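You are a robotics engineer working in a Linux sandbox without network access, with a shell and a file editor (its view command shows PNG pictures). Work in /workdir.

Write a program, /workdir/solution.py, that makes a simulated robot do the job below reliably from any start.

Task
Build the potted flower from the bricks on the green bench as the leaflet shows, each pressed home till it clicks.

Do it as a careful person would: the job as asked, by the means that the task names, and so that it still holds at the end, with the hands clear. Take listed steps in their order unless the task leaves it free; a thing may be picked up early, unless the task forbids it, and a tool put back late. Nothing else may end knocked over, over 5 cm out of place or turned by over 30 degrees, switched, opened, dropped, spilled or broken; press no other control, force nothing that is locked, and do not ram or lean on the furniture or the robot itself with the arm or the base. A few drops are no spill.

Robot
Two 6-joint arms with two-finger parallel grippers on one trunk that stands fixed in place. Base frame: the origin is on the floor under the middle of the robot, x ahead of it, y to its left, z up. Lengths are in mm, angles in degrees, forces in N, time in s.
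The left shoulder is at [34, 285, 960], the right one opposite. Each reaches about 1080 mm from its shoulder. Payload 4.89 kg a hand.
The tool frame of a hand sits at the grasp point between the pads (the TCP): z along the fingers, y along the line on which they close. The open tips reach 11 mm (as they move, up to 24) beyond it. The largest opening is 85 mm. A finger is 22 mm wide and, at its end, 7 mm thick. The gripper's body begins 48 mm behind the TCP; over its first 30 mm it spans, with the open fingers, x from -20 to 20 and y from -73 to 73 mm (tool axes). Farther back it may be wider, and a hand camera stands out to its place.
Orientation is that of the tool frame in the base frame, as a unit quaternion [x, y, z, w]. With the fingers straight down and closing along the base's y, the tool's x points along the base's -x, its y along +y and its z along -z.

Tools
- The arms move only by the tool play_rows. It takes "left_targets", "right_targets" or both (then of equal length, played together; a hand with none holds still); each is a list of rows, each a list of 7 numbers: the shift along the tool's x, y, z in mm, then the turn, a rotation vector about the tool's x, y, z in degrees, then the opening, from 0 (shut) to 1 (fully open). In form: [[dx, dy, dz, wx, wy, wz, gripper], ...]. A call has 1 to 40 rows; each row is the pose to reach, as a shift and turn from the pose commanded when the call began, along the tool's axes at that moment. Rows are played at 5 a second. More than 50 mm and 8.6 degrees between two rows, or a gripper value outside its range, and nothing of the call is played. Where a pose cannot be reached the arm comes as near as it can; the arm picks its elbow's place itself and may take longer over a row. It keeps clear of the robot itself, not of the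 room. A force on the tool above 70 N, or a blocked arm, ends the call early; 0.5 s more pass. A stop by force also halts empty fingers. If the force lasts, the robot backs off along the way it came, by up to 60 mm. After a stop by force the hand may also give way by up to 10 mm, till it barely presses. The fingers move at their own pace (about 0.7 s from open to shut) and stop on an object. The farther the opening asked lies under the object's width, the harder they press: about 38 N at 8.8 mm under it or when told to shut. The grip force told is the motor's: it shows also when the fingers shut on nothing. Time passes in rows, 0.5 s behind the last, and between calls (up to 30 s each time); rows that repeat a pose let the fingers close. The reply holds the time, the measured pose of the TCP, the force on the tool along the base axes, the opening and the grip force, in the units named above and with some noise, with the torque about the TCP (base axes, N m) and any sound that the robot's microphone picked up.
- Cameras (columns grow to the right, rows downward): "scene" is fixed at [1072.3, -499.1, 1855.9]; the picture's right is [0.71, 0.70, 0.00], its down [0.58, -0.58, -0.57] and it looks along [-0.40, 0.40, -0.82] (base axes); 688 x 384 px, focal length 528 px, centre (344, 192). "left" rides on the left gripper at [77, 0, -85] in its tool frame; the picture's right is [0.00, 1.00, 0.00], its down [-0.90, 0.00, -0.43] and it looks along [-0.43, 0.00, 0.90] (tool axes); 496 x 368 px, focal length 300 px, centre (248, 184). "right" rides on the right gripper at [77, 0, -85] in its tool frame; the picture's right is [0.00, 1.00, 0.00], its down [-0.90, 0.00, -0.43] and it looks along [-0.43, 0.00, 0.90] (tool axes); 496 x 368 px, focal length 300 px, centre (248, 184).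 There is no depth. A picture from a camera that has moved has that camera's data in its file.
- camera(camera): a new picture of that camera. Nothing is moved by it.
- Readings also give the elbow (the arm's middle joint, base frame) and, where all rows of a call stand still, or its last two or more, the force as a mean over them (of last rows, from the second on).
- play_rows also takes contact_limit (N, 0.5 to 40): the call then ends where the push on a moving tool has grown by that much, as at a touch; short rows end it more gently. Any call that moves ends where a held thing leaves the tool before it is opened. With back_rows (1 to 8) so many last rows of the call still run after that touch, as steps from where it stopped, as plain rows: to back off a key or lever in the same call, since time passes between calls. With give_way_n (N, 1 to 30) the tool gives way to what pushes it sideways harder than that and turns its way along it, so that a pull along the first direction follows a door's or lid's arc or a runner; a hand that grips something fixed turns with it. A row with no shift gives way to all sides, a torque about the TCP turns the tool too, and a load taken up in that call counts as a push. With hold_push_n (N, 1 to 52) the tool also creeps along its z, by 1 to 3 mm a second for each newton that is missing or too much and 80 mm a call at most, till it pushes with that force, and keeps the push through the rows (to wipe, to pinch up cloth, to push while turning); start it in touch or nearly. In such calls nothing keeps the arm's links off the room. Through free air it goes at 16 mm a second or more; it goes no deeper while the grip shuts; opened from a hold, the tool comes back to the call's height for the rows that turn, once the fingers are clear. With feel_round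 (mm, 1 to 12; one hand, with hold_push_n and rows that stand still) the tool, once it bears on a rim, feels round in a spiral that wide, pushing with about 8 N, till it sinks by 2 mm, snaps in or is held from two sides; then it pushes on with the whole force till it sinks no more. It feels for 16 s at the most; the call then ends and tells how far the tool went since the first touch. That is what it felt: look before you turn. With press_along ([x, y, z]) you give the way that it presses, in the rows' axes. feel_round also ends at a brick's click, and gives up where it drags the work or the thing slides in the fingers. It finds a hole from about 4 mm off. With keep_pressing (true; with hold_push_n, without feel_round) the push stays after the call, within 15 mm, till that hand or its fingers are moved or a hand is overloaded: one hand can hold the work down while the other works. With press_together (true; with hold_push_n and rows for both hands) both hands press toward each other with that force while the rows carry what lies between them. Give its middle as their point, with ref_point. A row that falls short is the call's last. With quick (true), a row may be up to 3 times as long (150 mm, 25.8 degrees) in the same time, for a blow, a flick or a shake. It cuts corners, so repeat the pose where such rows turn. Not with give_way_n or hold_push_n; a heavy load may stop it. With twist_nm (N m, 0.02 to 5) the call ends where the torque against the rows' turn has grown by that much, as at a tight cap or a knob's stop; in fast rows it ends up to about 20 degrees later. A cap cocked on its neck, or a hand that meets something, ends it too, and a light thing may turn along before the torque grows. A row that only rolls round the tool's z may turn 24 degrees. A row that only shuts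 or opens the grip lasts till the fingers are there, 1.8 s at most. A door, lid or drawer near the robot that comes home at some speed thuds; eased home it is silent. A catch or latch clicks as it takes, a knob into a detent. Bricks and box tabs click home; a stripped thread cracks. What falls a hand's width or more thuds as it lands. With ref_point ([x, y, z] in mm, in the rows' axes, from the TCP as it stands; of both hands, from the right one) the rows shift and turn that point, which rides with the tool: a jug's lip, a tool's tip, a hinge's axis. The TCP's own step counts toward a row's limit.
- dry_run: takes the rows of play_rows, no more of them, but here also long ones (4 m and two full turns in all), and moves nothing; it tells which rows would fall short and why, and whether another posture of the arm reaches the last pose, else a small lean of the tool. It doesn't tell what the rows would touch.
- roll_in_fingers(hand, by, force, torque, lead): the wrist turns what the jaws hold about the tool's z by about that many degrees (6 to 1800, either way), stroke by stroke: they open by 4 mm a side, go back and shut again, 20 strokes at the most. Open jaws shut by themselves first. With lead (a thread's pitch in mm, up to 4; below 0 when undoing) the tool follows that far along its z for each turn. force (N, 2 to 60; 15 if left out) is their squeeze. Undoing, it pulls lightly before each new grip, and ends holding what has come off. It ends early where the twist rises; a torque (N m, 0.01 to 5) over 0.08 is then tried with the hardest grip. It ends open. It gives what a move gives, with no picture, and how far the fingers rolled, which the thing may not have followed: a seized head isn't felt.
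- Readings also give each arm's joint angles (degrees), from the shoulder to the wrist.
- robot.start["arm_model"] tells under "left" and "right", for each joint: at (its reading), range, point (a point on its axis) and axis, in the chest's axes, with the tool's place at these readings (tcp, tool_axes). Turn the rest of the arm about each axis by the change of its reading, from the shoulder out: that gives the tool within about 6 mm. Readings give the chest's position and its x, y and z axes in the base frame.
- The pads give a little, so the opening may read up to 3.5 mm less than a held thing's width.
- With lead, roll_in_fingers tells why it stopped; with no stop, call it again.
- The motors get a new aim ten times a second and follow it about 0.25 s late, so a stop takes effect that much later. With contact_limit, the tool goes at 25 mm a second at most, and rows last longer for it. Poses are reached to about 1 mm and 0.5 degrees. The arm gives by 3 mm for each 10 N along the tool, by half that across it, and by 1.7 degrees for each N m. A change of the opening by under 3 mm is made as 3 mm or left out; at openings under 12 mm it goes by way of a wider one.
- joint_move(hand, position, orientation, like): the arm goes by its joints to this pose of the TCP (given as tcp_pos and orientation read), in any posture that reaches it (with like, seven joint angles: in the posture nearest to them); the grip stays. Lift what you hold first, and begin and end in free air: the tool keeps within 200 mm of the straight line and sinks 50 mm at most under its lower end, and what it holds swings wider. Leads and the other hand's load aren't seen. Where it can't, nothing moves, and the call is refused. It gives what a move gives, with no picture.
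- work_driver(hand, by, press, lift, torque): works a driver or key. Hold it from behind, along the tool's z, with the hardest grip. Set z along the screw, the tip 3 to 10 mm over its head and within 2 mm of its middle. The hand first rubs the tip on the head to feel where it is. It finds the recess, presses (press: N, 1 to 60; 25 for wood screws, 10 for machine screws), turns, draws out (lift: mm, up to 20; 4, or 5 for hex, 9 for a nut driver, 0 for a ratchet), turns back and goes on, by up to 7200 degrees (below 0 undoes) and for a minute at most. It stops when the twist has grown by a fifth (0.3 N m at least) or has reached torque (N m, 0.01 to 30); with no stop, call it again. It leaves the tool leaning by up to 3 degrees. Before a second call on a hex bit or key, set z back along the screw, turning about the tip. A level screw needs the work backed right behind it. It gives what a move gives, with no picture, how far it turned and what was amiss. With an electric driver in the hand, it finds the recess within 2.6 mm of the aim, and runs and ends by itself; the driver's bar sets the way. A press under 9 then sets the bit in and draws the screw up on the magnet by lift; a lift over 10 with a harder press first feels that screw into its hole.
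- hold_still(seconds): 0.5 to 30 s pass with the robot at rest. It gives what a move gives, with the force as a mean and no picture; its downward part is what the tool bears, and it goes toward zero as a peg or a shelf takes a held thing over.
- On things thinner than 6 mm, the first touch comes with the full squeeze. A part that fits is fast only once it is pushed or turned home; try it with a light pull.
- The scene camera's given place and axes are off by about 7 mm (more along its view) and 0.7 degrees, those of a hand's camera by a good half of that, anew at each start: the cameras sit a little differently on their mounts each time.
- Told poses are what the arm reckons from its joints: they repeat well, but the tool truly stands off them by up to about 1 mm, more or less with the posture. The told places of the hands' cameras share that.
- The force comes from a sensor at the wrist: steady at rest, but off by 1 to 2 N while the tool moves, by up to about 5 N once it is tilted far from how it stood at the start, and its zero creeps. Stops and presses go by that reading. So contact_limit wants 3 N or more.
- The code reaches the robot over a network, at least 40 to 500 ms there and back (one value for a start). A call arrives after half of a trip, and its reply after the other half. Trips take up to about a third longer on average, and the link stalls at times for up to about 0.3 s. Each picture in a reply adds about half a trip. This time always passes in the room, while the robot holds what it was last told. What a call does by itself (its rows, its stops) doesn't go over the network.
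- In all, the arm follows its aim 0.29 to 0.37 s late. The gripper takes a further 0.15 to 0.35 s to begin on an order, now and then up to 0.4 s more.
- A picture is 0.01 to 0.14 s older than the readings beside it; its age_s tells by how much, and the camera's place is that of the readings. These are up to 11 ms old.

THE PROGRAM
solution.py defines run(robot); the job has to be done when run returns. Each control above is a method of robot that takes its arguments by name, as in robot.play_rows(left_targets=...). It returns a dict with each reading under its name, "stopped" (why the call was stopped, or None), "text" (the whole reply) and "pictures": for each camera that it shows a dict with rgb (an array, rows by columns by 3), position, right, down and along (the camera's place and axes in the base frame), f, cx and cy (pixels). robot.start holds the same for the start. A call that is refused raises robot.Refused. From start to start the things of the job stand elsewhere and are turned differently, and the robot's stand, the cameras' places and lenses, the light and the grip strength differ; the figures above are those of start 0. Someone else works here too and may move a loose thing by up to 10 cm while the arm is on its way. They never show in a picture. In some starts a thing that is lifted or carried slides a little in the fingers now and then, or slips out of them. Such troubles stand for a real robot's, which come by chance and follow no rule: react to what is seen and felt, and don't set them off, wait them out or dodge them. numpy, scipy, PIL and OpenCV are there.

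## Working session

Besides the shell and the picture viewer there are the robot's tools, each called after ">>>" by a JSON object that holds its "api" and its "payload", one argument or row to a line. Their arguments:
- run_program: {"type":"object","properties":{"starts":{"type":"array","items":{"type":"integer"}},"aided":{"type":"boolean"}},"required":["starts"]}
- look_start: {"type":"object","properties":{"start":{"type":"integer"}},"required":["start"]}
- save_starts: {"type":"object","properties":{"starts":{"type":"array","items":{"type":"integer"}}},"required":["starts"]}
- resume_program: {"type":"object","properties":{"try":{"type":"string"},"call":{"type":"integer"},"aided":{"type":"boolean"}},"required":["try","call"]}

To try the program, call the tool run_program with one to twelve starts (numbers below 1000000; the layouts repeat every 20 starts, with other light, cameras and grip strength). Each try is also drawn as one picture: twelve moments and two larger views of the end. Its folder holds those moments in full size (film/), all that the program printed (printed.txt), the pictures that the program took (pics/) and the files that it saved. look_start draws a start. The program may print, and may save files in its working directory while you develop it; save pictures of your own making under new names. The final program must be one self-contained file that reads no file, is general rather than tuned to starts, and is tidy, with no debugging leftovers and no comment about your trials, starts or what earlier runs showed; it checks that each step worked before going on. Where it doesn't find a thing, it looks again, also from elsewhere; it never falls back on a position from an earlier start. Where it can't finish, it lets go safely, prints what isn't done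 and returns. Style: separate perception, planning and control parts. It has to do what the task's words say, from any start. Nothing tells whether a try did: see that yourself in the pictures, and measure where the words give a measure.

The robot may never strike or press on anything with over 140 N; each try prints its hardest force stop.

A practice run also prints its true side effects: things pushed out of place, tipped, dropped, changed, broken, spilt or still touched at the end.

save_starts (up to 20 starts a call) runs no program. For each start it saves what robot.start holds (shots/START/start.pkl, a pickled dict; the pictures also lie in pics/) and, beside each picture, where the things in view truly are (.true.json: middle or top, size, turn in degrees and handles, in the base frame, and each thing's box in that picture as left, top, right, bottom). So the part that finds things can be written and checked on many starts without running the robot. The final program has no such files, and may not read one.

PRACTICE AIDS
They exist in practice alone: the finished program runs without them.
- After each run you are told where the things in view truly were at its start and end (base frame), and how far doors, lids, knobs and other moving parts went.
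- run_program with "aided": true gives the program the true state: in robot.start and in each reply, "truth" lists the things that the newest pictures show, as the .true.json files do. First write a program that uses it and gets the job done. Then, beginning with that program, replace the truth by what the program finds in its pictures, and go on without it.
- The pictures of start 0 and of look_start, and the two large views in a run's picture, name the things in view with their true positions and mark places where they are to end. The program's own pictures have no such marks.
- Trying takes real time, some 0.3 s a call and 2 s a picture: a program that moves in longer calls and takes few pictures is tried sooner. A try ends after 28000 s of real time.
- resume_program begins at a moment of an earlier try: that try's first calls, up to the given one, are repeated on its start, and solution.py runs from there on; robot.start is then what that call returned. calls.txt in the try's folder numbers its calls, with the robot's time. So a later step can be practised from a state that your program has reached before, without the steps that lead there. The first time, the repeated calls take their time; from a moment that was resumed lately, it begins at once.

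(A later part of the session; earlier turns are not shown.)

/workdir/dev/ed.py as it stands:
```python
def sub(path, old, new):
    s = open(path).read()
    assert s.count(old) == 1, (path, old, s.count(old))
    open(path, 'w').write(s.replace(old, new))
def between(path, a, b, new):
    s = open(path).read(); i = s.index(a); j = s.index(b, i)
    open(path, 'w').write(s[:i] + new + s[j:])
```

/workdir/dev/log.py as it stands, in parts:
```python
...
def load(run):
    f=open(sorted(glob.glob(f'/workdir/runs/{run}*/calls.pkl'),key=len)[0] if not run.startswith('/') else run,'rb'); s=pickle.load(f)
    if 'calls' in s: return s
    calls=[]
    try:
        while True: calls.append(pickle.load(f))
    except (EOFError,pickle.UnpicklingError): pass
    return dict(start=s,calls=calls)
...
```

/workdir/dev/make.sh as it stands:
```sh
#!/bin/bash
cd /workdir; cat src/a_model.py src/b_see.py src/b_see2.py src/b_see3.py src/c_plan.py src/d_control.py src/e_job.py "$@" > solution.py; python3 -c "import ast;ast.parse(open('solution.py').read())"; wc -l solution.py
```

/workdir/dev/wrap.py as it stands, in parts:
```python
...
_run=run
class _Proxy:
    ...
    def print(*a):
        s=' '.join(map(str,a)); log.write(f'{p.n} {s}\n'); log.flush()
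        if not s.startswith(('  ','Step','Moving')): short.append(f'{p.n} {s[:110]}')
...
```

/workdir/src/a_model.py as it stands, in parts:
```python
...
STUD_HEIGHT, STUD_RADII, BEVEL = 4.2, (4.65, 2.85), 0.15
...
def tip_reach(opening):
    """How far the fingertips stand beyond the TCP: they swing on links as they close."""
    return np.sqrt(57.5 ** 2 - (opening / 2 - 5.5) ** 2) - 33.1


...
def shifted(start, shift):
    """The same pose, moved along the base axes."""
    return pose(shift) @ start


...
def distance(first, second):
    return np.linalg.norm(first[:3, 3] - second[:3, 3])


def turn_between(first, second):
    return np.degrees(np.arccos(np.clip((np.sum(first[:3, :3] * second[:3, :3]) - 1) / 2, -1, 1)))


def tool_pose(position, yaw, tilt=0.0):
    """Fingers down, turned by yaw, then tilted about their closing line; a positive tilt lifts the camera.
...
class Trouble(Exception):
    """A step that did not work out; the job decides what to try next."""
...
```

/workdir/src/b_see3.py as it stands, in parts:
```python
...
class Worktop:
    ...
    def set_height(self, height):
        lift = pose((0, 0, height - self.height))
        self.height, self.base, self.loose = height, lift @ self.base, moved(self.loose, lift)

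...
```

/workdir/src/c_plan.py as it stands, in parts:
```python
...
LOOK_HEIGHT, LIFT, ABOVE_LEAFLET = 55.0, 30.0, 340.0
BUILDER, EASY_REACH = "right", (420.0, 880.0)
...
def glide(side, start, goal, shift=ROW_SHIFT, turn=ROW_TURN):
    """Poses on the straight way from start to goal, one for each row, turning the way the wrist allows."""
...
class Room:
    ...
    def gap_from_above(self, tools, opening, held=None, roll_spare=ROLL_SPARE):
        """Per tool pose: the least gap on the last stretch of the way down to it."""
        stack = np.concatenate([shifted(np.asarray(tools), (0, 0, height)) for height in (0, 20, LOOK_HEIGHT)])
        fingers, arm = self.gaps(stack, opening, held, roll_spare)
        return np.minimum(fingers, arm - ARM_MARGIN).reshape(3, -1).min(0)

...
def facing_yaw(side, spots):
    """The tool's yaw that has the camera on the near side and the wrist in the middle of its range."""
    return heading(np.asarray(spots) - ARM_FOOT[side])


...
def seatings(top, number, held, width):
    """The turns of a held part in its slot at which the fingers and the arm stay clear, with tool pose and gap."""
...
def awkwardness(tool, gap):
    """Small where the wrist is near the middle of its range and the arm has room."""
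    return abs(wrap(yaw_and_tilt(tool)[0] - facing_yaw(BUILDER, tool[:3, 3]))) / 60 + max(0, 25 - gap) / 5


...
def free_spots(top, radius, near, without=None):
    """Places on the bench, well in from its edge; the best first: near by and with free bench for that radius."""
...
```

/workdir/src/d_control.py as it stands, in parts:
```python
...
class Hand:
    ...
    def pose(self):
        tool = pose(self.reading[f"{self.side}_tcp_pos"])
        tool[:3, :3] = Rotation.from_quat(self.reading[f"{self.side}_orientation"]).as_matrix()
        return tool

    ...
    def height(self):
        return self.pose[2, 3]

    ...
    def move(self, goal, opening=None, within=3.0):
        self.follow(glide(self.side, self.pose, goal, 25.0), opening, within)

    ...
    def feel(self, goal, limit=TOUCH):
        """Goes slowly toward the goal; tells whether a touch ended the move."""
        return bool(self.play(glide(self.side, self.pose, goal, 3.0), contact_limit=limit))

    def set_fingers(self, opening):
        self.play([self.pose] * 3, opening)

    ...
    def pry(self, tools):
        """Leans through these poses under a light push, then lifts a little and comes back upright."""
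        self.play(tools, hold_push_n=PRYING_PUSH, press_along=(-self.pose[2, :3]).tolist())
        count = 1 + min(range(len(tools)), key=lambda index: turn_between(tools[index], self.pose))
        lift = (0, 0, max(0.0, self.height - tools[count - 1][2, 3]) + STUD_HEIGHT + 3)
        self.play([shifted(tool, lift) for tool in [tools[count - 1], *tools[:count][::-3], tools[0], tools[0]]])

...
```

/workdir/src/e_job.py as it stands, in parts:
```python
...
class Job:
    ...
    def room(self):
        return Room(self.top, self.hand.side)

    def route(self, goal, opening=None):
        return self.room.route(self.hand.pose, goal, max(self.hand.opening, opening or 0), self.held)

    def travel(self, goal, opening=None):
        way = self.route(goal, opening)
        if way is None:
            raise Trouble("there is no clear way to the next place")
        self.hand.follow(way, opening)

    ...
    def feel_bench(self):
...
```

>>> {"api": "resume_program", "payload": {
  "try": "017_start16",
  "call": 84,
  "aided": true
}}

```text
start 16: the program ran to its end; ended at 1556 s after 562 calls; force stops 0; side effects: none; picture: runs/018_start16/film.png
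truly, at the start (base frame, mm): blue base plate middle [651.0, -64.0, 745.0], turned -65.0 degrees; orange two-by-four brick middle [619.0, 163.0, 752.0], turned 139.0 degrees; orange two-by-four brick middle [338.0, -46.0, 752.0], turned -154.0 degrees; orange two-by-four brick middle [938.0, -84.0, 752.0], turned -16.0 degrees; orange two-by-four brick middle [462.0, -24.0, 752.0], turned 57.0 degrees; black two-by-four building plate middle [536.0, 116.0, 745.0], turned 115.0 degrees; black two-by-four building plate middle [452.0, -122.0, 745.0], turned -129.0 degrees; green two-by-two brick middle [297.0, -125.0, 752.0], turned 67.0 degrees; green two-by-six building plate middle [323.0, 218.0, 745.0], turned 138.0 degrees; green two-by-two brick middle [613.0, 38.0, 752.0], turned -114.0 degrees; red two-by-four brick middle [815.0, -141.0, 752.0], turned 76.0 degrees; yellow two-by-two brick middle [404.0, 149.0, 752.0], turned -14.0 degrees; red two-by-two brick middle [349.0, 91.0, 752.0], turned -67.0 degrees; red two-by-two brick middle [753.0, -9.0, 752.0], turned 107.0 degrees; red two-by-four brick middle [772.0, 140.0, 752.0], turned 8.0 degrees; white two-by-two building tile middle [849.0, 110.0, 743.0], turned 1.0 degrees
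truly, at the end (base frame, mm): blue base plate middle [651.0, -64.0, 745.0], turned -65.0 degrees; orange two-by-four brick middle [619.0, 163.0, 752.0], turned 139.0 degrees; orange two-by-four brick middle [338.0, -46.0, 752.0], turned -154.0 degrees; orange two-by-four brick middle [855.0, -60.0, 752.0], turned -13.0 degrees; orange two-by-four brick middle [578.0, -63.0, 757.0], turned 59.0 degrees; black two-by-four building plate middle [536.0, 116.0, 745.0], turned 115.0 degrees; black two-by-four building plate middle [452.0, -122.0, 745.0], turned -129.0 degrees; green two-by-two brick middle [297.0, -125.0, 752.0], turned 67.0 degrees; green two-by-six building plate middle [285.0, 30.0, 745.0], turned 136.0 degrees; green two-by-two brick middle [613.0, 38.0, 752.0], turned -114.0 degrees; red two-by-four brick middle [815.0, -141.0, 752.0], turned 76.0 degrees; yellow two-by-two brick middle [404.0, 149.0, 752.0], turned -14.0 degrees; red two-by-two brick middle [349.0, 91.0, 752.0], turned -67.0 degrees; red two-by-two brick middle [753.0, -9.0, 752.0], turned 107.0 degrees; red two-by-four brick middle [772.0, 140.0, 752.0], turned 8.0 degrees; white two-by-two building tile middle [795.0, 60.0, 743.0], turned 0.0 degrees
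552 Trouble: the fingers did not close on the orange 2x4 brick.
557 Trouble: the right arm fell short of its goal.
559 Trouble: the right arm fell short of its goal.
560 Not finished: the orange 2x4 brick of step 2 could not be set in. Still to be set in: orange 2x4 brick (step 2
17 notes, 562 calls, 225 pics, cpu 233s, real 1269s, rss 240MB
```

```bash
cd /workdir; cut -c1-160 runs/018_start16/log.txt; python3 dev/log.py 018_start16 0 60 | cut -c1-180
```

```text
24 Trouble: the base plate does not show clearly.
115 Moving the red 2x4 brick to where it is easier to take.
115    1.7 right (25, 0, 0, 0) [ 815. -141.  774.] [-0.  0.  1.] [689.  99. 792.] [-265.   25.]
119 Trouble: the fingers did not reach the bench beside the red 2x4 brick.
156 Moving the red 2x4 brick to where it is easier to take.
156    1.9 right (15, 0, 0, 0) [ 816. -141.  774.] [-0. -0.  1.] [690.  95. 793.] [-266.   15.]
162 Trouble: the fingers did not close on the red 2x4 brick.
197 Moving the black 2x4 plate to where it is easier to take.
197    1.0 right (-15, 0, 0, 0) [ 452. -121.  767.] [-0.  0.  1.] [453. -56. 790.] [-123.  -15.]
202 Trouble: the fingers did not reach the bench beside the black 2x4 plate.
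235 Moving the red 2x4 brick to where it is easier to take.
235    1.9 right (-15, 0, 0, 0) [ 815. -141.  774.] [-0.  0.  1.] [690.  95. 793.] [-85. -15.]
242 Trouble: the fingers did not close on the red 2x4 brick.
279 Moving the red 2x4 brick to where it is easier to take.
279    2.0 right (-30, 0, 0, 0) [ 816. -141.  774.] [-0.  0.  1.] [689. 100. 791.] [-86. -30.]
281 Trouble: the red 2x4 brick is not as it was.
318 Moving the red 2x4 brick to where it is easier to take.
318    3.0 right (15, 0, 16, 0) [ 815. -140.  774.] [-0.  0.  1.] [688. 111. 793.] [-266.   15.]
324 Trouble: the fingers did not close on the red 2x4 brick.
337 Trouble: the orange 2x4 brick is not as it was.
379 Trouble: the fingers did not close on the orange 2x4 brick.
423 Trouble: the fingers did not close on the orange 2x4 brick.
440 Trouble: the orange 2x4 brick is not as it was.
449 Trouble: the orange 2x4 brick is not as it was.
494 Trouble: the fingers did not close on the orange 2x4 brick.
552 Trouble: the fingers did not close on the orange 2x4 brick.
557 Trouble: the right arm fell short of its goal.
559 Trouble: the right arm fell short of its goal.
560 Not finished: the orange 2x4 brick of step 2 could not be set in. Still to be set in: orange 2x4 brick (step 2), orange 2x4 brick (step 2), orange 2x4 brick
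0 t198 play r n10 g85  p[ 676.7  -30.  1169.9] (-58, 0) F[-0.8  0.2 -0.8] w85.3  
1 t202 play r n20 g85  p[ 280.9 -560.8 1249.9] (-30, 0) F[-0.7 -0.4  0.1] w85.3  
2 t204 play l n3 g85  p[ 317.3  727.2 1319.8] (70, 0) F[-0.6  0.4  0.6] w85.3  
3 t205 play l n3 g85  p[ 317.3  727.2 1319.8] (70, 0) F[-0.6  0.2  0.3] w85.3  
4 camera scene
5 t211 play r n24 g85  p[ 602.5   43.5 1019.5] (-50, 0) F[-0.6 -0.1  0.6] w85.3  
6 camera right
7 t218 play r n10 g85  p[687.2 -96.6 840.2] (-69, 0) F[-0.9  0.6  0. ] w85.3  
8 camera right
9 t223 play r n11 g85  p[649.6 -67.9 805.4] (-15, 0) F[ 0.  -0.3  0.6] w85.3  
10 camera right
11 t226 play r n7 g85  p[ 733.7 -107.7  900.4] (11, 0) F[-0.4  0.   0.1] w85.3  
12 camera right
13 t230 play r n7 g85  p[662.4 -60.5 829.5] (31, 20) F[-0.3 -1.2 -0.6] w85.3  
14 camera right
15 t235 play r n10 g85  p[655.  -48.4 810.2] (76, 0) F[-0.3  0.   0. ] w85.3  
16 camera right
17 t238 play r n10 g85  p[641.  -14.8 834.8] (-239, 0) F[-0.3 -0.4 -0.1] w85.3  
18 camera right
19 t243 play r n11 g85  p[639.8 -66.5 815.4] (-184, 0) F[-0.2  0.2  0.2] w85.3  
20 camera right
21 t250 play r n22 g0  p[555.2 -90.6 818.6] (34, 0) F[0.  0.2 0.7] w0.0  
22 t253 play r n30 g0 {'contact_limit': 5.0} p[555.6 -91.5 787.9] (34, 0) F[-0.5  0.   0.4] w0.0  stopped in row 14 (right hand): the force on the tool changed by as mu
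23 t255 play r n6 g0  p[555.1 -91.3 842.7] (34, 0) F[-0.4 -0.5 -0.4] w0.0  
24 t258 hold r n1 g0 {'seconds': 1.0} p[555.1 -91.3 842.7] (34, 0) F[-0.7  0.1 -0.1] w0.0  
25 t260 play r n5 g0  p[555.1 -90.9 873.5] (34, 0) F[-0.9 -0.2  0.2] w0.0  
26 t262 play r n9 g85  p[ 674.5  -29.9 1043.4] (62, 0) F[-0.6 -0.4 -0.2] w84.7  
27 camera right
28 t272 play r n21 g85  p[693.6 -92.  863.8] (-69, 0) F[-0.9  0.4  0.7] w84.7  
29 camera right
30 t277 play r n11 g85  p[656.  -64.9 829. ] (-14, 0) F[-0.8 -0.1  0.2] w84.7  
31 camera right
32 t282 play r n7 g85  p[ 739.8 -104.   924. ] (11, 0) F[-0.4 -0.1  0.3] w84.7  
33 camera right
34 t287 play r n7 g85  p[667.8 -57.1 853.6] (31, 20) F[-0.4 -0.3 -0.2] w84.7  
35 camera right
36 t292 play r n10 g85  p[661.1 -44.7 834.2] (76, 0) F[0.1 0.1 0.5] w84.7  
37 camera right
38 t296 play r n10 g85  p[647.6 -10.7 858.7] (-239, 0) F[-0.1 -0.3  0.2] w84.7  
39 camera right
40 t303 play r n11 g85  p[645.7 -63.8 838.2] (-184, 0) F[0.2 0.  0. ] w84.7  
41 camera right
42 t310 play r n22 g0  p[554.9 -89.9 843.5] (34, 0) F[0.1 0.2 0.4] w0.0  
43 t315 play r n30 g0 {'contact_limit': 5.0} p[555.6 -89.6 788.3] (34, 0) F[-1.  -0.3  1.2] w0.0  stopped in row 21 (right hand): the force on the tool changed by as mu
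44 t317 play r n6 g0  p[555.4 -90.  843.2] (34, 0) F[ 0.   0.5 -0.3] w0.0  
45 t330 play r n9 g85  p[ 600.3  -30.3 1044. ] (6, 0) F[-0.5 -0.2 -0.1] w84.7  
46 camera right
47 t334 play r n12 g85  p[ 524.8  -29.6 1045.3] (70, 0) F[-0.3 -0.4  0.2] w84.7  
48 camera right
49 t338 play r n10 g85  p[ 749.8  -30.1 1042.8] (-241, 0) F[-0.9 -0.6  0.9] w84.7  
50 camera right
51 t341 play r n10 g85  p[564.4 -38.8 875.9] (-240, 0) F[-0.4  0.1  0.8] w84.7  
52 camera right
53 t348 play r n24 g85  p[564.  -46.6 876.3] (-35, -22) F[ 0.1 -1.   0. ] w84.7  
54 t350 play r n6 g85  p[563.8 -46.6 875.3] (-60, -25) F[ 0.3 -0.5 -0.8] w84.7  
55 camera right
56 t354 play r n14 g85  p[552.4 -70.3 866.7] (20, -25) F[0.1 0.3 1.1] w84.7  
57 camera right
58 t360 play r n10 g85  p[ 524.6  119.5 1044.4] (19, 0) F[-0.4 -0.7  0.4] w84.7  
59 camera right
```

```bash
cd /workdir; python3 dev/log.py 018_start16 546 562 | cut -c1-200; python3 - <<'EOF'
import sys; sys.path.insert(0,'dev')
from log import load
L=load('018_start16')
for i in (553,556,558): print(i,L['calls'][i][1], L['calls'][i][2]['text'][:700],'\n')
EOF
```

```text
546 camera right
547 t1524 play r n5 g44  p[618.4 162.1 817.9] (-221, 0) F[ 0.4 -0.5  1.1] w44.5  
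548 t1526 play r n3 g44  p[618.6 163.3 817.9] (-221, 0) F[-0.2  0.2  1.1] w44.5  
549 t1528 play r n9 g44 {'contact_limit': 5.0} p[618.3 162.7 795. ] (-221, 0) F[-0.4 -0.2  0.8] w44.5  
550 t1530 play r n3 g0  p[618.3 162.7 795.1] (-221, 0) F[-0.3  0.2  0.9] w0.0  
551 t1532 play r n3 g44  p[618.3 162.7 795.1] (-221, 0) F[-0.2 -0.1  0.7] w43.9  
552 t1534 hold r n1 g0 {'seconds': 1.0} p[618.3 162.7 795.1] (-221, 0) F[-0.5  0.   0.6] w43.9  
553 t1536 play r n5 g44  p[618.5 162.8 824.7] (-221, 0) F[-0.5 -0.9 -0.3] w43.9  
554 t1538 play r n5 g85  p[600.6 178.4 874.9] (-220, 0) F[-0.2 -0.7 -0.2] w85.3  
555 camera right
556 t1541 play r n7 g85  p[617.3 305.  874.3] (-201, 20) F[  5.8 -14.4  20.1] w86.0  
557 t1542 hold r n1 g0 {'seconds': 1.0} p[617.3 305.3 874.5] (-201, 20) F[  5.7 -13.4  20. ] w86.0  
558 t1544 play r n5 g85  p[613.  307.4 891.3] (-200, 20) F[-1.2 -2.4  0.6] w85.3  
559 t1546 hold r n1 g0 {'seconds': 1.0} p[613.1 307.4 891.3] (-200, 20) F[-1.1 -2.2  0.5] w85.3  
560 t1554 play r n37 g85  p[ 335.1 -461.6 1230.6] (4, 2) F[-0.5  0.3  0. ] w85.3  
561 t1556 play r n7 g85  p[ 279.7 -559.8 1250. ] (-30, 0) F[-0.1  0.4  0. ] w85.3  
553 {'right_targets': [[0.0141, -0.0052, -7.5, -0.04, 0.0, -0.0001, 0.5176], [0.0422, -0.0157, -22.5, -0.04, 0.0, -0.0001, 0.5176], [0.0562, -0.0209, -29.9999, 0.0, 0.0, 0.0, 0.5176], [0.0562, -0.0209, -29.9999, 0.0, 0.0, 0.0, 0.5176], [0.0562, -0.0209, -29.9999, 0.0, 0.0, 0.0, 0.5176]]} time_s: 1535.9
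left_tcp_pos: [317.1, 727.2, 1319.9]
left_orientation: [-0.574, 0.819, -0.002, 0.001]
left_contact_force: [0.3, 0.2, 0.4]
left_mean force: [0.14, 0.11, 0.56]
left_torque: [-0.04, 0.03, 0.05]
left_width: 85.3
left_grip_force: 0.1
left_joint angles: [-69.8, -9.4, 0.0, 71.7, 62.2, 89.8, 0.3]
left_elbow: [42.0, 352.0, 1379.1]
right_tcp_pos: [618.5, 162.8, 824.7]
right_orientation: [0.937, -0.349, 0.001, 0.0]
right_contact_force: [-0.5, -0.9, -0.3]
right_mean force: [-0.48, -0.75, -0.04]
right_torque: [0.12, -0.09, -0.03]
right_width: 43.9
right_grip_force: 0.1
right_joint angles: [36.7, 52.1, 0.0, 61.1, 113.3, 90.1, -102.5]
right_elbow: [325.1, -213.9, 1221.0]
right joints allow a 

556 {'right_targets': [[-9.1421, -13.2246, 1.8011, 0.0173, 2.5307, -2.6107, 1.0], [-27.4263, -39.6737, 5.4032, 0.4511, 7.5819, -7.7508, 1.0], [-45.7105, -66.1229, 9.0053, 1.3303, 12.603, -12.7712, 1.0], [-63.9948, -92.5721, 12.6074, 2.6438, 17.5753, -17.6589, 1.0], [-73.1369, -105.7966, 14.4084, 3.4602, 20.0376, -20.0488, 1.0], [-73.1369, -105.7966, 14.4084, 3.4602, 20.0376, -20.0488, 1.0], [-73.1369, -105.7966, 14.4084, 3.4602, 20.0376, -20.0488, 1.0]]} time_s: 1540.7
left_tcp_pos: [316.8, 726.1, 1320.5]
left_orientation: [-0.574, 0.819, -0.002, 0.001]
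left_contact_force: [-0.2, 0.5, -0.2]
left_mean force: [-0.02, 0.4, -0.18]
left_torque: [-0.07, -0.03, 0.06]
left_width: 85.3
left_grip_force: 0.1
left_joint angles: [-69.7, -9.4, 0.0, 71.7, 62.2, 89.8, 0.3]
left_elbow: [42.0, 352.0, 1379.1]
right_tcp_pos: [617.3, 305.0, 874.3]
right_orientation: [0.967, -0.183, 0.176, 0.008]
right_contact_force: [5.8, -14.4, 20.1]
right_mean force: [5.91, -14.03, 19.7]
right_torque: [1.41, -0.19, -0.44]
right_width: 86.0
right_grip_force: 1.0
right_joint angles: [48.7, 65.5, 0.0, 32.1, 107.5, 107.9, -111.5]
right_elbow: [310.0, -124.8, 1136.2]
right joints a 

558 {'right_targets': [[2.5758, -0.3672, -7.0342, -2.6353, 0.0, -0.965, 1.0], [7.7275, -1.1017, -21.1027, -2.6353, 0.0, -0.965, 1.0], [10.3033, -1.4689, -28.1369, -0.0, -0.0, -0.0, 1.0], [10.3033, -1.4689, -28.1369, -0.0, -0.0, -0.0, 1.0], [10.3033, -1.4689, -28.1369, -0.0, -0.0, -0.0, 1.0]]} time_s: 1544.0
left_tcp_pos: [317.1, 726.7, 1320.1]
left_orientation: [-0.574, 0.819, -0.002, 0.001]
left_contact_force: [-0.2, 0.8, 0.7]
left_mean force: [-0.17, 0.37, 0.27]
left_torque: [-0.12, -0.03, 0.05]
left_width: 85.3
left_grip_force: 0.1
left_joint angles: [-69.7, -9.4, 0.0, 71.7, 62.2, 89.8, 0.3]
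left_elbow: [42.0, 352.0, 1379.1]
right_tcp_pos: [613.0, 307.4, 891.3]
right_orientation: [0.97, -0.171, 0.171, 0.032]
right_contact_force: [-1.2, -2.4, 0.6]
right_mean force: [-0.71, -2.13, 0.21]
right_torque: [0.07, -0.14, 0.0]
right_width: 85.3
right_grip_force: 0.0
right_joint angles: [49.2, 67.5, 0.0, 24.9, 99.5, 108.7, -112.1]
right_elbow: [310.9, -117.9, 1123.0]
right joints allow a 
```

```bash
cd /workdir; cat > /tmp/e3.py <<'EOF'
import sys; sys.path.insert(0,'/workdir/dev')
from ed import *
between('src/e_job.py','    def feel_bench(','    # Taking parts','''    def feel_bench(self):
        """Touches one free spot after another till the two lowest agree on the bench's height."""
        top, hand, touches = self.top, self.hand, []
        for spot in free_spots(top, 50, top.base[:3, 3])[:300]:
            tool = tool_pose(spot + (0, 0, tip_reach(0)), facing_yaw(BUILDER, spot))
            above = shifted(tool, (0, 0, LOOK_HEIGHT))
            if (len(touches) < 5 and all(np.hypot(*(spot - touch)[:2]) > 60 for touch in touches)
                    and self.room.gap_from_above([tool], 0)[0] > 15 and self.route(above)):
                self.travel(above, 0)
                if hand.feel(shifted(tool, (0, 0, -LIFT))):
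                    touches.append(hand.pose[:3, 3] - (0, 0, tip_reach(hand.opening)))
                hand.move(above)
                lowest = sorted(touch[2] for touch in touches)[:2]
                print("   bench", np.round(touches, 1).tolist())  # DEBUG
                if len(lowest) > 1 and np.ptp(lowest) < 2:
                    return top.set_height(np.mean(lowest))
        raise Trouble("the bench's height could not be felt")

''')
EOF
python3 /tmp/e3.py; dev/make.sh dev/wrap.py
```

```text
2375 solution.py
```

```bash
cd /workdir; cat > /tmp/e3.py <<'EOF'
import sys; sys.path.insert(0,'/workdir/dev')
from ed import *
between('src/e_job.py','    def feel_bench(','    # Taking parts','''    def feel_bench(self):
        """Touches one free spot after another till the two lowest agree on the bench's height."""
        top, hand, tried, heights = self.top, self.hand, [], []
        for spot in free_spots(top, 50, top.base[:3, 3])[:300]:
            tool = tool_pose(spot + (0, 0, tip_reach(0)), facing_yaw(BUILDER, spot))
            above = shifted(tool, (0, 0, LOOK_HEIGHT))
            if (len(tried) < 5 and all(np.linalg.norm(spot - other) > 60 for other in tried)
                    and self.room.gap_from_above([tool], 0)[0] > 15 and self.route(above)):
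                tried.append(spot)
                self.travel(above, 0)
                if hand.feel(shifted(tool, (0, 0, -LIFT))):
                    heights = sorted([*heights, hand.height - tip_reach(hand.opening)])[:2]
                hand.move(above)
                print("   bench", spot, np.round(heights, 1))  # DEBUG
                if len(heights) == 2 and np.ptp(heights) < 2:
                    return top.set_height(np.mean(heights))
        raise Trouble("the bench's height could not be felt")

''')
EOF
python3 /tmp/e3.py; dev/make.sh dev/wrap.py
```

```text
2375 solution.py
```

>>> {"api": "resume_program", "payload": {
  "try": "017_start16",
  "call": 84,
  "aided": true
}}

```text
start 16: the program ran to its end; ended at 1014 s after 412 calls; force stops 0; side effects: none; picture: runs/019_start16/film.png
truly, at the start (base frame, mm): blue base plate middle [651.0, -64.0, 745.0], turned -65.0 degrees; orange two-by-four brick middle [619.0, 163.0, 752.0], turned 139.0 degrees; orange two-by-four brick middle [338.0, -46.0, 752.0], turned -154.0 degrees; orange two-by-four brick middle [938.0, -84.0, 752.0], turned -16.0 degrees; orange two-by-four brick middle [462.0, -24.0, 752.0], turned 57.0 degrees; black two-by-four building plate middle [536.0, 116.0, 745.0], turned 115.0 degrees; black two-by-four building plate middle [452.0, -122.0, 745.0], turned -129.0 degrees; green two-by-two brick middle [297.0, -125.0, 752.0], turned 67.0 degrees; green two-by-six building plate middle [323.0, 218.0, 745.0], turned 138.0 degrees; green two-by-two brick middle [613.0, 38.0, 752.0], turned -114.0 degrees; red two-by-four brick middle [815.0, -141.0, 752.0], turned 76.0 degrees; yellow two-by-two brick middle [404.0, 149.0, 752.0], turned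 -14.0 degrees; red two-by-two brick middle [349.0, 91.0, 752.0], turned -67.0 degrees; red two-by-two brick middle [753.0, -9.0, 752.0], turned 107.0 degrees; red two-by-four brick middle [772.0, 140.0, 752.0], turned 8.0 degrees; white two-by-two building tile middle [849.0, 110.0, 743.0], turned 1.0 degrees
truly, at the end (base frame, mm): blue base plate middle [649.0, -60.0, 745.0], turned -62.0 degrees; orange two-by-four brick middle [642.0, -46.0, 758.0], turned -152.0 degrees; orange two-by-four brick middle [635.0, -67.0, 777.0], turned -62.0 degrees; orange two-by-four brick middle [663.0, -52.0, 777.0], turned -62.0 degrees; orange two-by-four brick middle [657.0, -74.0, 758.0], turned 28.0 degrees; black two-by-four building plate middle [657.0, -74.0, 790.0], turned -152.0 degrees; green two-by-two brick middle [649.0, -60.0, 803.0], turned 28.0 degrees; green two-by-six building plate middle [649.0, -60.0, 816.0], turned 28.0 degrees; green two-by-two brick middle [650.0, -59.0, 829.0], turned -152.0 degrees; red two-by-four brick middle [650.0, -59.0, 886.0], turned 29.0 degrees; yellow two-by-two brick middle [650.0, -59.0, 867.0], turned -62.0 degrees; red two-by-two brick middle [622.0, -75.0, 867.0], turned -62.0 degrees; red two-by-two brick middle [678.0, -44.0, 867.0], turned 29.0 degrees; red two-by-four brick middle [650.0, -59.0, 848.0], turned 28.0 degrees; white two-by-two building tile middle [650.0, -59.0, 897.0], turned 29.0 degrees
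57 Prying the orange 2x4 brick off the plant.
78 Trouble: the right arm was stopped in row 6 (right hand): the held thing left the tool.
79 The orange 2x4 brick has slipped out of the fingers.
410 The potted flower is built.
4 notes, 412 calls, 71 pics, cpu 89s, real 996s, rss 205MB
```

```bash
cd /workdir; head -30 runs/019_start16/log.txt | cut -c1-160; python3 dev/log.py 019_start16 46 72 | cut -c1-220; python3 - <<'EOF'
import sys; sys.path.insert(0,'dev')
from log import load
L=load('019_start16')
for i,c in enumerate(L['calls'][:72]):
    if c[0]=='camera' and c[2].get('truth') and i>44:
        print(i,[(t['name'][:6],t['centre'],t['yaw'],t['tilt']) for t in c[2]['truth'] if ('base' in t['name'] or ('orange' in t['name'] and 400<t['centre'][0]<600))])
EOF
```

```text
25    bench [555. -90. 740.] [764.]
28    bench [ 735. -135.  740.] [739.6 764. ]
31    bench [765. -75. 740.] [739.5 739.6]
47 Moving the orange 2x4 brick to where it is easier to take.
47    2.7 right (15, 0, 0, 0) [578. -62. 754.] [-0.09 -0.13  0.99] [492. -43. 768.] [-205.   14.]
56    stick [0.96 0.57 0.65]
57 Prying the orange 2x4 brick off the plant.
62    stick [0.96 0.95 0.39]
64    stick [0.96 0.94 0.3 ]
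78 Trouble: the right arm was stopped in row 6 (right hand): the held thing left the tool.
79 The orange 2x4 brick has slipped out of the fingers.
79    [632. -74. 804.]
95    touch [-0.4 -0.1  3.5]
95    first 3.5
100    end 0.4 [0.3]
103    confirm True [0.96 0.72 1.   0.94] 0.5
103 Step 2: the orange 2x4 brick is pressed home.
117    touch [0.1 0.2 3.3]
117    first 3.3
122    end -0.1 [-0.3]
125    confirm True [0.97 1.   1.   0.96] 0.2
125 Step 2: the orange 2x4 brick is pressed home.
138    touch [0.2 0.5 3.5]
141    touch [ 0.3 -0.1  3.5]
141    first 3.5
146    end -0.0 [-0.2]
149    confirm True [0.92 1.   1.   0.97] 0.3
149 Step 3: the orange 2x4 brick is pressed home.
162    touch [-0.1  0.2  3.4]
162    first 3.4
46 camera right
47 t338 play r n24 g80  p[572.2 -58.2 827.8] (-244, 8) F[-0.5 -0.4 -0.1] w79.9  
48 t341 play r n7 g80  p[574.3 -60.2 823. ] (-211, 15) F[-0.2 -0.1 -0.1] w79.9  
49 camera right
50 t343 play r n5 g80  p[574.5 -60.1 791.9] (-211, 15) F[-0.2 -0.4  0.6] w79.9  
51 t346 play r n9 g80 {'contact_limit': 5.0} p[574.6 -60.5 768.4] (-211, 15) F[-0.2 -0.2  0.3] w79.9  
52 t348 play r n3 g0  p[574.7 -60.4 768.8] (-211, 15) F[-0.1 -0.5  2.3] w65.6  
53 camera right
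54 t349 play r n3 g0  p[574.5 -60.4 774.9] (-211, 15) F[-0.3 -0.1 -0.9] w65.3  
55 camera right
56 t351 play r n15 g0 {'contact_limit': 5.0} p[574.9 -60.3 768.8] (-211, 15) F[-0.4 -0.1  1.2] w65.3  stopped in row 5 (right hand): the force on the tool changed by as muc
57 t357 play r n25 g0 {'hold_push_n': 6.0, 'press_along': [-0.26480087834712496, 0.0009330939657592463, 0.9643026621150861]} p[587.5 -64.7 776.6] (-209, -18) F[-1.3 -1.1  9.9] w65.3  
58 t360 play r n12 g0  p[573.9 -60.7 772.8] (-211, 15) F[-0.4 -0.5 -0.2] w65.3  
59 camera right
60 t362 play r n3 g0  p[574.1 -60.7 779.9] (-211, 15) F[ 0.5 -0.4 -0.6] w65.3  
61 camera right
62 t364 play r n3 g0  p[573.9 -60.9 792.5] (-211, 15) F[-0.1 -0.5 -0.4] w65.3  
63 camera right
64 t366 play r n5 g0  p[573.7 -60.8 822.7] (-211, 15) F[-0.3 -0.1 -0.6] w65.3  
65 t368 play r n6 g0  p[491.6 -43.1 798.2] (-205, 14) F[-0.4 -0.5  0.1] w65.3  
66 camera right
67 t372 play r n14 g0 {'contact_limit': 5.0} p[492.  -43.5 769.1] (-205, 14) F[-0.4 -0.2  0.6] w65.3  stopped in row 13 (right hand): the force on the tool changed by as mu
68 t374 play r n3 g78  p[492.  -43.5 769.1] (-205, 14) F[-0.7 -0.6  0.6] w77.9  
69 t376 play r n6 g78  p[492.2 -44.  824.3] (-205, 14) F[ 0.3 -0.1  0. ] w77.9  
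70 camera right
71 t380 play r n16 g44  p[494.4 -44.9 823.8] (65, 0) F[-0.9 -0.5 -0.3] w43.9  
46 [('blue b', [651.0, -64.0, 745.0], -65.0, 0), ('orange', [578.0, -63.0, 757.0], 59.0, 9)]
49 [('blue b', [651.0, -64.0, 745.0], -65.0, 0), ('orange', [578.0, -63.0, 757.0], 59.0, 9)]
53 [('blue b', [651.0, -64.0, 745.0], -65.0, 0), ('orange', [578.0, -63.0, 757.0], 59.0, 9)]
55 [('blue b', [650.0, -64.0, 748.0], -64.0, 3), ('orange', [577.0, -63.0, 763.0], 59.0, 8)]
59 [('blue b', [650.0, -60.0, 745.0], -62.0, 0), ('orange', [577.0, -63.0, 760.0], 59.0, 8)]
61 [('blue b', [650.0, -60.0, 745.0], -62.0, 0), ('orange', [577.0, -63.0, 767.0], 59.0, 8)]
63 [('blue b', [650.0, -60.0, 745.0], -62.0, 0), ('orange', [577.0, -63.0, 780.0], 59.0, 8)]
66 [('blue b', [650.0, -60.0, 745.0], -62.0, 0), ('orange', [495.0, -45.0, 786.0], 65.0, 9)]
70 [('blue b', [650.0, -60.0, 745.0], -62.0, 0), ('orange', [495.0, -45.0, 752.0], 65.0, 0)]
```

```bash
cd /workdir; python3 - <<'EOF'
import sys; sys.path.insert(0,'/workdir/dev')
from ed import *
sub('src/d_control.py',"+ STUD_HEIGHT + 3)","+ STUD_HEIGHT + 6)")
EOF
cat > dev/x_drop.py <<'EOF'

# ---- development logger: deliberate drops
def experiment(robot):
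    dice=np.random.default_rng(int(abs(sum(robot.start['left_tcp_pos'])+sum(robot.start['right_tcp_pos'])+float(np.sum(robot.start['pictures']['scene']['position'])))*100))
    due=set(dice.choice(15,4,replace=False).tolist()); print('   drops',sorted(due))
    old=Job.aim
    def aim(self):
        top,hand=self.top,self.hand
        if top.built in due:
            due.remove(top.built)
            opts=seatings(top,top.built,self.held,self.held_width)
            if opts:
                turn,tool,_=min(opts,key=lambda o:awkwardness(*o[1:])+turn_between(hand.pose,o[1])/150)
                goal=shifted(tool,(0,0,LIFT)); way=self.route(goal)
                if way:
                    start=hand.pose; back=dice.choice([0,8,20,35,55,90]); 
                    path=[start]+[t for a,b in pairwise([start]+way) for t in glide(hand.side,a,b,3.0)]
                    k=max(i for i,t in enumerate(path) if i==0 or distance(t,goal)>=back)
                    self.travel(path[k]); w=hand.opening
                    hand.set_fingers(w+8); hand.set_fingers(0)
                    raise Trouble(f'DROPPED {self.held.kind} slot {top.built} back {back}')
        return old(self)
    Job.aim=aim
    _run(robot)
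EOF
dev/make.sh dev/wrap.py dev/x_drop.py
```

```text
2399 solution.py
```

>>> {"api": "run_program", "payload": {
  "starts": [22,23,25,26,29,30],
  "aided": true
}}

```text
start 22: the program ran to its end; ended at 2858 s after 1088 calls; force stops 0; side effects: none; picture: runs/020_start22/film.png
truly, at the start (base frame, mm): blue base plate middle [627.0, 77.0, 745.0], turned -82.0 degrees; orange two-by-four brick middle [953.0, 219.0, 752.0], turned 71.0 degrees; orange two-by-four brick middle [421.0, -34.0, 752.0], turned -176.0 degrees; orange two-by-four brick middle [786.0, 39.0, 752.0], turned -49.0 degrees; orange two-by-four brick middle [779.0, -55.0, 752.0], turned -38.0 degrees; black two-by-four building plate middle [779.0, 217.0, 745.0], turned 73.0 degrees; black two-by-four building plate middle [588.0, 205.0, 745.0], turned -114.0 degrees; green two-by-two brick middle [519.0, 242.0, 752.0], turned -75.0 degrees; green two-by-six building plate middle [537.0, -12.0, 745.0], turned -93.0 degrees; green two-by-two brick middle [974.0, 134.0, 752.0], turned 12.0 degrees; red two-by-four brick middle [888.0, 68.0, 752.0], turned 166.0 degrees; yellow two-by-two brick middle [742.0, 129.0, 752.0], turned 111.0 degrees; red two-by-two brick middle [440.0, 112.0, 752.0], turned -73.0 degrees; red two-by-two brick middle [702.0, 212.0, 752.0], turned -30.0 degrees; red two-by-four brick middle [1050.0, -38.0, 752.0], turned -159.0 degrees; white two-by-two building tile middle [908.0, 128.0, 743.0], turned -86.0 degrees
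truly, at the end (base frame, mm): blue base plate middle [628.0, 77.0, 745.0], turned -82.0 degrees; orange two-by-four brick middle [644.0, 79.0, 777.0], turned -82.0 degrees; orange two-by-four brick middle [630.0, 61.0, 758.0], turned -172.0 degrees; orange two-by-four brick middle [626.0, 93.0, 758.0], turned 8.0 degrees; black two-by-four building plate middle [630.0, 61.0, 790.0], turned -172.0 degrees; black two-by-four building plate middle [626.0, 93.0, 790.0], turned 8.0 degrees; green two-by-two brick middle [628.0, 77.0, 829.0], turned -82.0 degrees; green two-by-six building plate middle [628.0, 77.0, 816.0], turned -172.0 degrees; green two-by-two brick middle [628.0, 77.0, 803.0], turned 98.0 degrees; red two-by-four brick middle [628.0, 77.0, 848.0], turned -172.0 degrees; yellow two-by-two brick middle [898.0, 120.0, 756.0], turned -23.0 degrees; red two-by-two brick middle [435.0, 106.0, 752.0], turned -70.0 degrees; red two-by-two brick middle [702.0, 212.0, 752.0], turned -30.0 degrees; red two-by-four brick middle [571.0, 256.0, 756.0], turned -67.0 degrees; white two-by-two building tile middle [480.0, 45.0, 743.0], turned -71.0 degrees
1071 Trouble: no yellow 2x2 brick can be taken.
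1078 Trouble: no yellow 2x2 brick can be taken.
1086 Trouble: no yellow 2x2 brick can be taken.
1087 Not finished: the yellow 2x2 brick of step 9 could not be set in. Still to be set in: yellow 2x2 brick (step 9
22 notes, 1088 calls, 254 pics, cpu 418s, real 2958s, rss 208MB

start 23: the program ran to its end; ended at 1982 s after 818 calls; force stops 0; side effects: none; picture: runs/020_start23/film.png
truly, at the start (base frame, mm): blue base plate middle [472.0, -33.0, 745.0], turned -87.0 degrees; orange two-by-four brick middle [370.0, 157.0, 752.0], turned -15.0 degrees; orange two-by-four brick middle [440.0, -151.0, 752.0], turned -158.0 degrees; orange two-by-four brick middle [812.0, -124.0, 752.0], turned 142.0 degrees; orange two-by-four brick middle [328.0, -100.0, 752.0], turned -87.0 degrees; black two-by-four building plate middle [883.0, 68.0, 745.0], turned -154.0 degrees; black two-by-four building plate middle [684.0, -84.0, 745.0], turned -167.0 degrees; green two-by-two brick middle [235.0, -2.0, 752.0], turned -89.0 degrees; green two-by-six building plate middle [361.0, 27.0, 745.0], turned 62.0 degrees; green two-by-two brick middle [549.0, 88.0, 752.0], turned 29.0 degrees; red two-by-four brick middle [583.0, -106.0, 752.0], turned 72.0 degrees; yellow two-by-two brick middle [648.0, 108.0, 752.0], turned 17.0 degrees; red two-by-two brick middle [241.0, -92.0, 752.0], turned -53.0 degrees; red two-by-two brick middle [487.0, 108.0, 752.0], turned 138.0 degrees; red two-by-four brick middle [788.0, -33.0, 752.0], turned -88.0 degrees; white two-by-two building tile middle [625.0, -17.0, 743.0], turned 136.0 degrees
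truly, at the end (base frame, mm): blue base plate middle [475.0, -33.0, 745.0], turned -88.0 degrees; orange two-by-four brick middle [474.0, -17.0, 758.0], turned 2.0 degrees; orange two-by-four brick middle [475.0, -49.0, 758.0], turned -178.0 degrees; orange two-by-four brick middle [491.0, -33.0, 777.0], turned 92.0 degrees; orange two-by-four brick middle [459.0, -34.0, 777.0], turned -88.0 degrees; black two-by-four building plate middle [474.0, -17.0, 790.0], turned -178.0 degrees; black two-by-four building plate middle [475.0, -49.0, 790.0], turned -178.0 degrees; green two-by-two brick middle [475.0, -33.0, 833.0], turned -78.0 degrees; green two-by-six building plate middle [475.0, -33.0, 816.0], turned 1.0 degrees; green two-by-two brick middle [475.0, -33.0, 803.0], turned 1.0 degrees; red two-by-four brick middle [583.0, -106.0, 752.0], turned 72.0 degrees; yellow two-by-two brick middle [648.0, 108.0, 752.0], turned 17.0 degrees; red two-by-two brick middle [255.0, 60.0, 752.0], turned -46.0 degrees; red two-by-two brick middle [487.0, 108.0, 752.0], turned 138.0 degrees; red two-by-four brick middle [788.0, -33.0, 752.0], turned -88.0 degrees; white two-by-two building tile middle [625.0, -17.0, 743.0], turned 136.0 degrees
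752 Trouble: no green 2x2 brick can be taken.
782 Trouble: no green 2x2 brick can be taken.
816 Trouble: no green 2x2 brick can be taken.
817 Not finished: the green 2x2 brick of step 7 could not be set in. Still to be set in: green 2x2 brick (step 7),
22 notes, 818 calls, 284 pics, cpu 397s, real 2209s, rss 209MB

start 25: the program ran to its end; ended at 2600 s after 1203 calls; force stops 0; side effects: none; picture: runs/020_start25/film.png
truly, at the start (base frame, mm): blue base plate middle [643.0, -93.0, 745.0], turned 73.0 degrees; orange two-by-four brick middle [641.0, 204.0, 752.0], turned 7.0 degrees; orange two-by-four brick middle [572.0, 20.0, 752.0], turned 40.0 degrees; orange two-by-four brick middle [858.0, -97.0, 752.0], turned 86.0 degrees; orange two-by-four brick middle [527.0, 207.0, 752.0], turned 1.0 degrees; black two-by-four building plate middle [762.0, -99.0, 745.0], turned -110.0 degrees; black two-by-four building plate middle [412.0, 148.0, 745.0], turned 51.0 degrees; green two-by-two brick middle [794.0, 111.0, 752.0], turned 21.0 degrees; green two-by-six building plate middle [616.0, 133.0, 745.0], turned -14.0 degrees; green two-by-two brick middle [951.0, -99.0, 752.0], turned 110.0 degrees; red two-by-four brick middle [855.0, -14.0, 752.0], turned 177.0 degrees; yellow two-by-two brick middle [483.0, 55.0, 752.0], turned -82.0 degrees; red two-by-two brick middle [408.0, 15.0, 752.0], turned 121.0 degrees; red two-by-two brick middle [723.0, 68.0, 752.0], turned -21.0 degrees; red two-by-four brick middle [918.0, 126.0, 752.0], turned 102.0 degrees; white two-by-two building tile middle [1003.0, 63.0, 743.0], turned 138.0 degrees
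truly, at the end (base frame, mm): blue base plate middle [640.0, -94.0, 745.0], turned 73.0 degrees; orange two-by-four brick middle [624.0, -89.0, 777.0], turned 73.0 degrees; orange two-by-four brick middle [635.0, -109.0, 758.0], turned -17.0 degrees; orange two-by-four brick middle [655.0, -99.0, 777.0], turned 73.0 degrees; orange two-by-four brick middle [644.0, -79.0, 758.0], turned -17.0 degrees; black two-by-four building plate middle [635.0, -109.0, 790.0], turned -17.0 degrees; black two-by-four building plate middle [644.0, -79.0, 790.0], turned -17.0 degrees; green two-by-two brick middle [640.0, -94.0, 829.0], turned -17.0 degrees; green two-by-six building plate middle [640.0, -94.0, 816.0], turned -17.0 degrees; green two-by-two brick middle [640.0, -94.0, 803.0], turned 73.0 degrees; red two-by-four brick middle [640.0, -94.0, 848.0], turned 163.0 degrees; red two-by-two brick middle [671.0, -103.0, 867.0], turned -107.0 degrees; red two-by-four brick middle [641.0, -94.0, 886.0], turned 163.0 degrees; white two-by-two building tile middle [641.0, -94.0, 897.0], turned 163.0 degrees
1143 Trouble: DROPPED white 2x2 tile slot 14 back 35.
1144 The white 2x2 tile has slipped out of the fingers.
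1193 A joint may have sprung, so the flower gets a last press from the top.
1202 The potted flower is built.
28 notes, 1203 calls, 364 pics, cpu 402s, real 2838s, rss 207MB

start 26: the program ran to its end; ended at 2270 s after 1003 calls; force stops 0; side effects: none; picture: runs/020_start26/film.png
truly, at the start (base frame, mm): blue base plate middle [711.0, -86.0, 745.0], turned -171.0 degrees; orange two-by-four brick middle [909.0, 5.0, 752.0], turned -101.0 degrees; orange two-by-four brick middle [741.0, -216.0, 752.0], turned 170.0 degrees; orange two-by-four brick middle [554.0, -105.0, 752.0], turned -18.0 degrees; orange two-by-four brick middle [401.0, -93.0, 752.0], turned 154.0 degrees; black two-by-four building plate middle [532.0, -189.0, 745.0], turned 151.0 degrees; black two-by-four building plate middle [717.0, 40.0, 745.0], turned 80.0 degrees; green two-by-two brick middle [519.0, -14.0, 752.0], turned -5.0 degrees; green two-by-six building plate middle [668.0, 112.0, 745.0], turned -7.0 degrees; green two-by-two brick middle [923.0, 83.0, 752.0], turned -147.0 degrees; red two-by-four brick middle [1019.0, -177.0, 752.0], turned -95.0 degrees; yellow two-by-two brick middle [501.0, 87.0, 752.0], turned 130.0 degrees; red two-by-two brick middle [589.0, -36.0, 752.0], turned 95.0 degrees; red two-by-two brick middle [791.0, 74.0, 752.0], turned 13.0 degrees; red two-by-four brick middle [637.0, 43.0, 752.0], turned -18.0 degrees; white two-by-two building tile middle [810.0, -80.0, 743.0], turned 87.0 degrees
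truly, at the end (base frame, mm): blue base plate middle [714.0, -83.0, 745.0], turned -170.0 degrees; orange two-by-four brick middle [730.0, -80.0, 777.0], turned -80.0 degrees; orange two-by-four brick middle [717.0, -98.0, 758.0], turned -170.0 degrees; orange two-by-four brick middle [711.0, -67.0, 758.0], turned -170.0 degrees; black two-by-four building plate middle [717.0, -98.0, 790.0], turned -170.0 degrees; black two-by-four building plate middle [711.0, -67.0, 790.0], turned -170.0 degrees; green two-by-two brick middle [714.0, -83.0, 829.0], turned 9.0 degrees; green two-by-six building plate middle [714.0, -83.0, 816.0], turned 9.0 degrees; green two-by-two brick middle [714.0, -83.0, 803.0], turned -170.0 degrees; red two-by-four brick middle [714.0, -83.0, 848.0], turned -171.0 degrees; yellow two-by-two brick middle [714.0, -83.0, 867.0], turned 99.0 degrees; red two-by-two brick middle [921.0, -13.0, 752.0], turned 111.0 degrees; red two-by-two brick middle [683.0, -88.0, 867.0], turned 9.0 degrees; red two-by-four brick middle [637.0, 43.0, 752.0], turned -18.0 degrees; white two-by-two building tile middle [811.0, -81.0, 743.0], turned 86.0 degrees
986 Trouble: the red 2x2 brick is not as it was.
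993 Trouble: the red 2x2 brick is not as it was.
1000 Trouble: the red 2x2 brick is not as it was.
1002 Not finished: the red 2x2 brick of step 9 could not be set in. Still to be set in: red 2x2 brick (step 9), red
32 notes, 1003 calls, 254 pics, cpu 280s, real 2412s, rss 209MB

start 29: the program ran to its end; ended at 1682 s after 722 calls; force stops 0; side effects: none; picture: runs/020_start29/film.png
truly, at the start (base frame, mm): blue base plate middle [484.0, -6.0, 745.0], turned 92.0 degrees; orange two-by-four brick middle [771.0, 136.0, 752.0], turned 179.0 degrees; orange two-by-four brick middle [341.0, 200.0, 752.0], turned -31.0 degrees; orange two-by-four brick middle [767.0, 41.0, 752.0], turned 89.0 degrees; orange two-by-four brick middle [371.0, -22.0, 752.0], turned 167.0 degrees; black two-by-four building plate middle [677.0, 94.0, 745.0], turned -61.0 degrees; black two-by-four building plate middle [692.0, 4.0, 745.0], turned -14.0 degrees; green two-by-two brick middle [456.0, 105.0, 752.0], turned -121.0 degrees; green two-by-six building plate middle [357.0, 122.0, 745.0], turned -7.0 degrees; green two-by-two brick middle [788.0, -104.0, 752.0], turned 144.0 degrees; red two-by-four brick middle [864.0, -39.0, 752.0], turned -147.0 degrees; yellow two-by-two brick middle [660.0, -75.0, 752.0], turned -96.0 degrees; red two-by-two brick middle [292.0, -1.0, 752.0], turned -56.0 degrees; red two-by-two brick middle [539.0, 106.0, 752.0], turned 121.0 degrees; red two-by-four brick middle [887.0, 160.0, 752.0], turned -52.0 degrees; white two-by-two building tile middle [597.0, -107.0, 743.0], turned 74.0 degrees
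truly, at the end (base frame, mm): blue base plate middle [482.0, 15.0, 745.0], turned 76.0 degrees; orange two-by-four brick middle [478.0, -1.0, 758.0], turned 166.0 degrees; orange two-by-four brick middle [486.0, 31.0, 758.0], turned -14.0 degrees; orange two-by-four brick middle [467.0, 19.0, 777.0], turned 76.0 degrees; orange two-by-four brick middle [498.0, 11.0, 777.0], turned 76.0 degrees; black two-by-four building plate middle [478.0, -1.0, 790.0], turned -14.0 degrees; black two-by-four building plate middle [486.0, 31.0, 790.0], turned -14.0 degrees; green two-by-two brick middle [478.0, 0.0, 806.0], turned -104.0 degrees; green two-by-six building plate middle [471.0, 2.0, 822.0], turned -17.0 degrees; red two-by-four brick middle [864.0, -39.0, 752.0], turned -147.0 degrees; red two-by-two brick middle [292.0, -1.0, 752.0], turned -56.0 degrees; red two-by-two brick middle [539.0, 106.0, 752.0], turned 121.0 degrees; red two-by-four brick middle [682.0, 170.0, 752.0], turned -44.0 degrees
695 Trouble: the green 2x6 plate is not as it was.
711 Prying the green 2x6 plate off the plant.
718 Trouble: the green 2x6 plate sticks to the plant.
720 Not finished: the green 2x6 plate of step 6 could not be set in. Still to be set in: green 2x6 plate (step 6),
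23 notes, 722 calls, 246 pics, cpu 460s, real 2031s, rss 207MB

start 30: the program ran to its end; ended at 1186 s after 536 calls; force stops 0; side effects: none; picture: runs/020_start30/film.png
truly, at the start (base frame, mm): blue base plate middle [612.0, 130.0, 745.0], turned -1.0 degrees; orange two-by-four brick middle [856.0, -91.0, 752.0], turned -110.0 degrees; orange two-by-four brick middle [450.0, -69.0, 752.0], turned 90.0 degrees; orange two-by-four brick middle [913.0, 170.0, 752.0], turned -178.0 degrees; orange two-by-four brick middle [441.0, 143.0, 752.0], turned -78.0 degrees; black two-by-four building plate middle [734.0, -109.0, 745.0], turned -180.0 degrees; black two-by-four building plate middle [510.0, 54.0, 745.0], turned -102.0 degrees; green two-by-two brick middle [736.0, -42.0, 752.0], turned -152.0 degrees; green two-by-six building plate middle [597.0, -59.0, 745.0], turned 128.0 degrees; green two-by-two brick middle [1006.0, 4.0, 752.0], turned 148.0 degrees; red two-by-four brick middle [712.0, 60.0, 752.0], turned 137.0 degrees; yellow two-by-two brick middle [504.0, 142.0, 752.0], turned -18.0 degrees; red two-by-two brick middle [512.0, -37.0, 752.0], turned -112.0 degrees; red two-by-two brick middle [671.0, -7.0, 752.0], turned 88.0 degrees; red two-by-four brick middle [1001.0, -129.0, 752.0], turned -22.0 degrees; white two-by-two building tile middle [842.0, 148.0, 743.0], turned -178.0 degrees
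truly, at the end (base frame, mm): blue base plate middle [602.0, 128.0, 745.0], turned -3.0 degrees; orange two-by-four brick middle [603.0, 144.0, 777.0], turned -3.0 degrees; orange two-by-four brick middle [586.0, 129.0, 758.0], turned 87.0 degrees; orange two-by-four brick middle [618.0, 127.0, 758.0], turned -93.0 degrees; orange two-by-four brick middle [601.0, 112.0, 777.0], turned 177.0 degrees; black two-by-four building plate middle [618.0, 127.0, 790.0], turned -93.0 degrees; green two-by-two brick middle [603.0, 128.0, 829.0], turned 177.0 degrees; green two-by-six building plate middle [602.0, 128.0, 816.0], turned -93.0 degrees; green two-by-two brick middle [602.0, 128.0, 803.0], turned 177.0 degrees; red two-by-four brick middle [603.0, 128.0, 886.0], turned -93.0 degrees; yellow two-by-two brick middle [603.0, 128.0, 867.0], turned -3.0 degrees; red two-by-two brick middle [601.0, 96.0, 867.0], turned -93.0 degrees; red two-by-two brick middle [605.0, 160.0, 867.0], turned 177.0 degrees; red two-by-four brick middle [603.0, 128.0, 848.0], turned 87.0 degrees; white two-by-two building tile middle [603.0, 128.0, 897.0], turned -93.0 degrees
336 Trouble: the fingers did not close on the green 2x6 plate.
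411 Trouble: DROPPED yellow 2x2 brick slot 10 back 90.
412 The yellow 2x2 brick has slipped out of the fingers.
535 The potted flower is built.
11 notes, 536 calls, 104 pics, cpu 123s, real 1316s, rss 199MB
```

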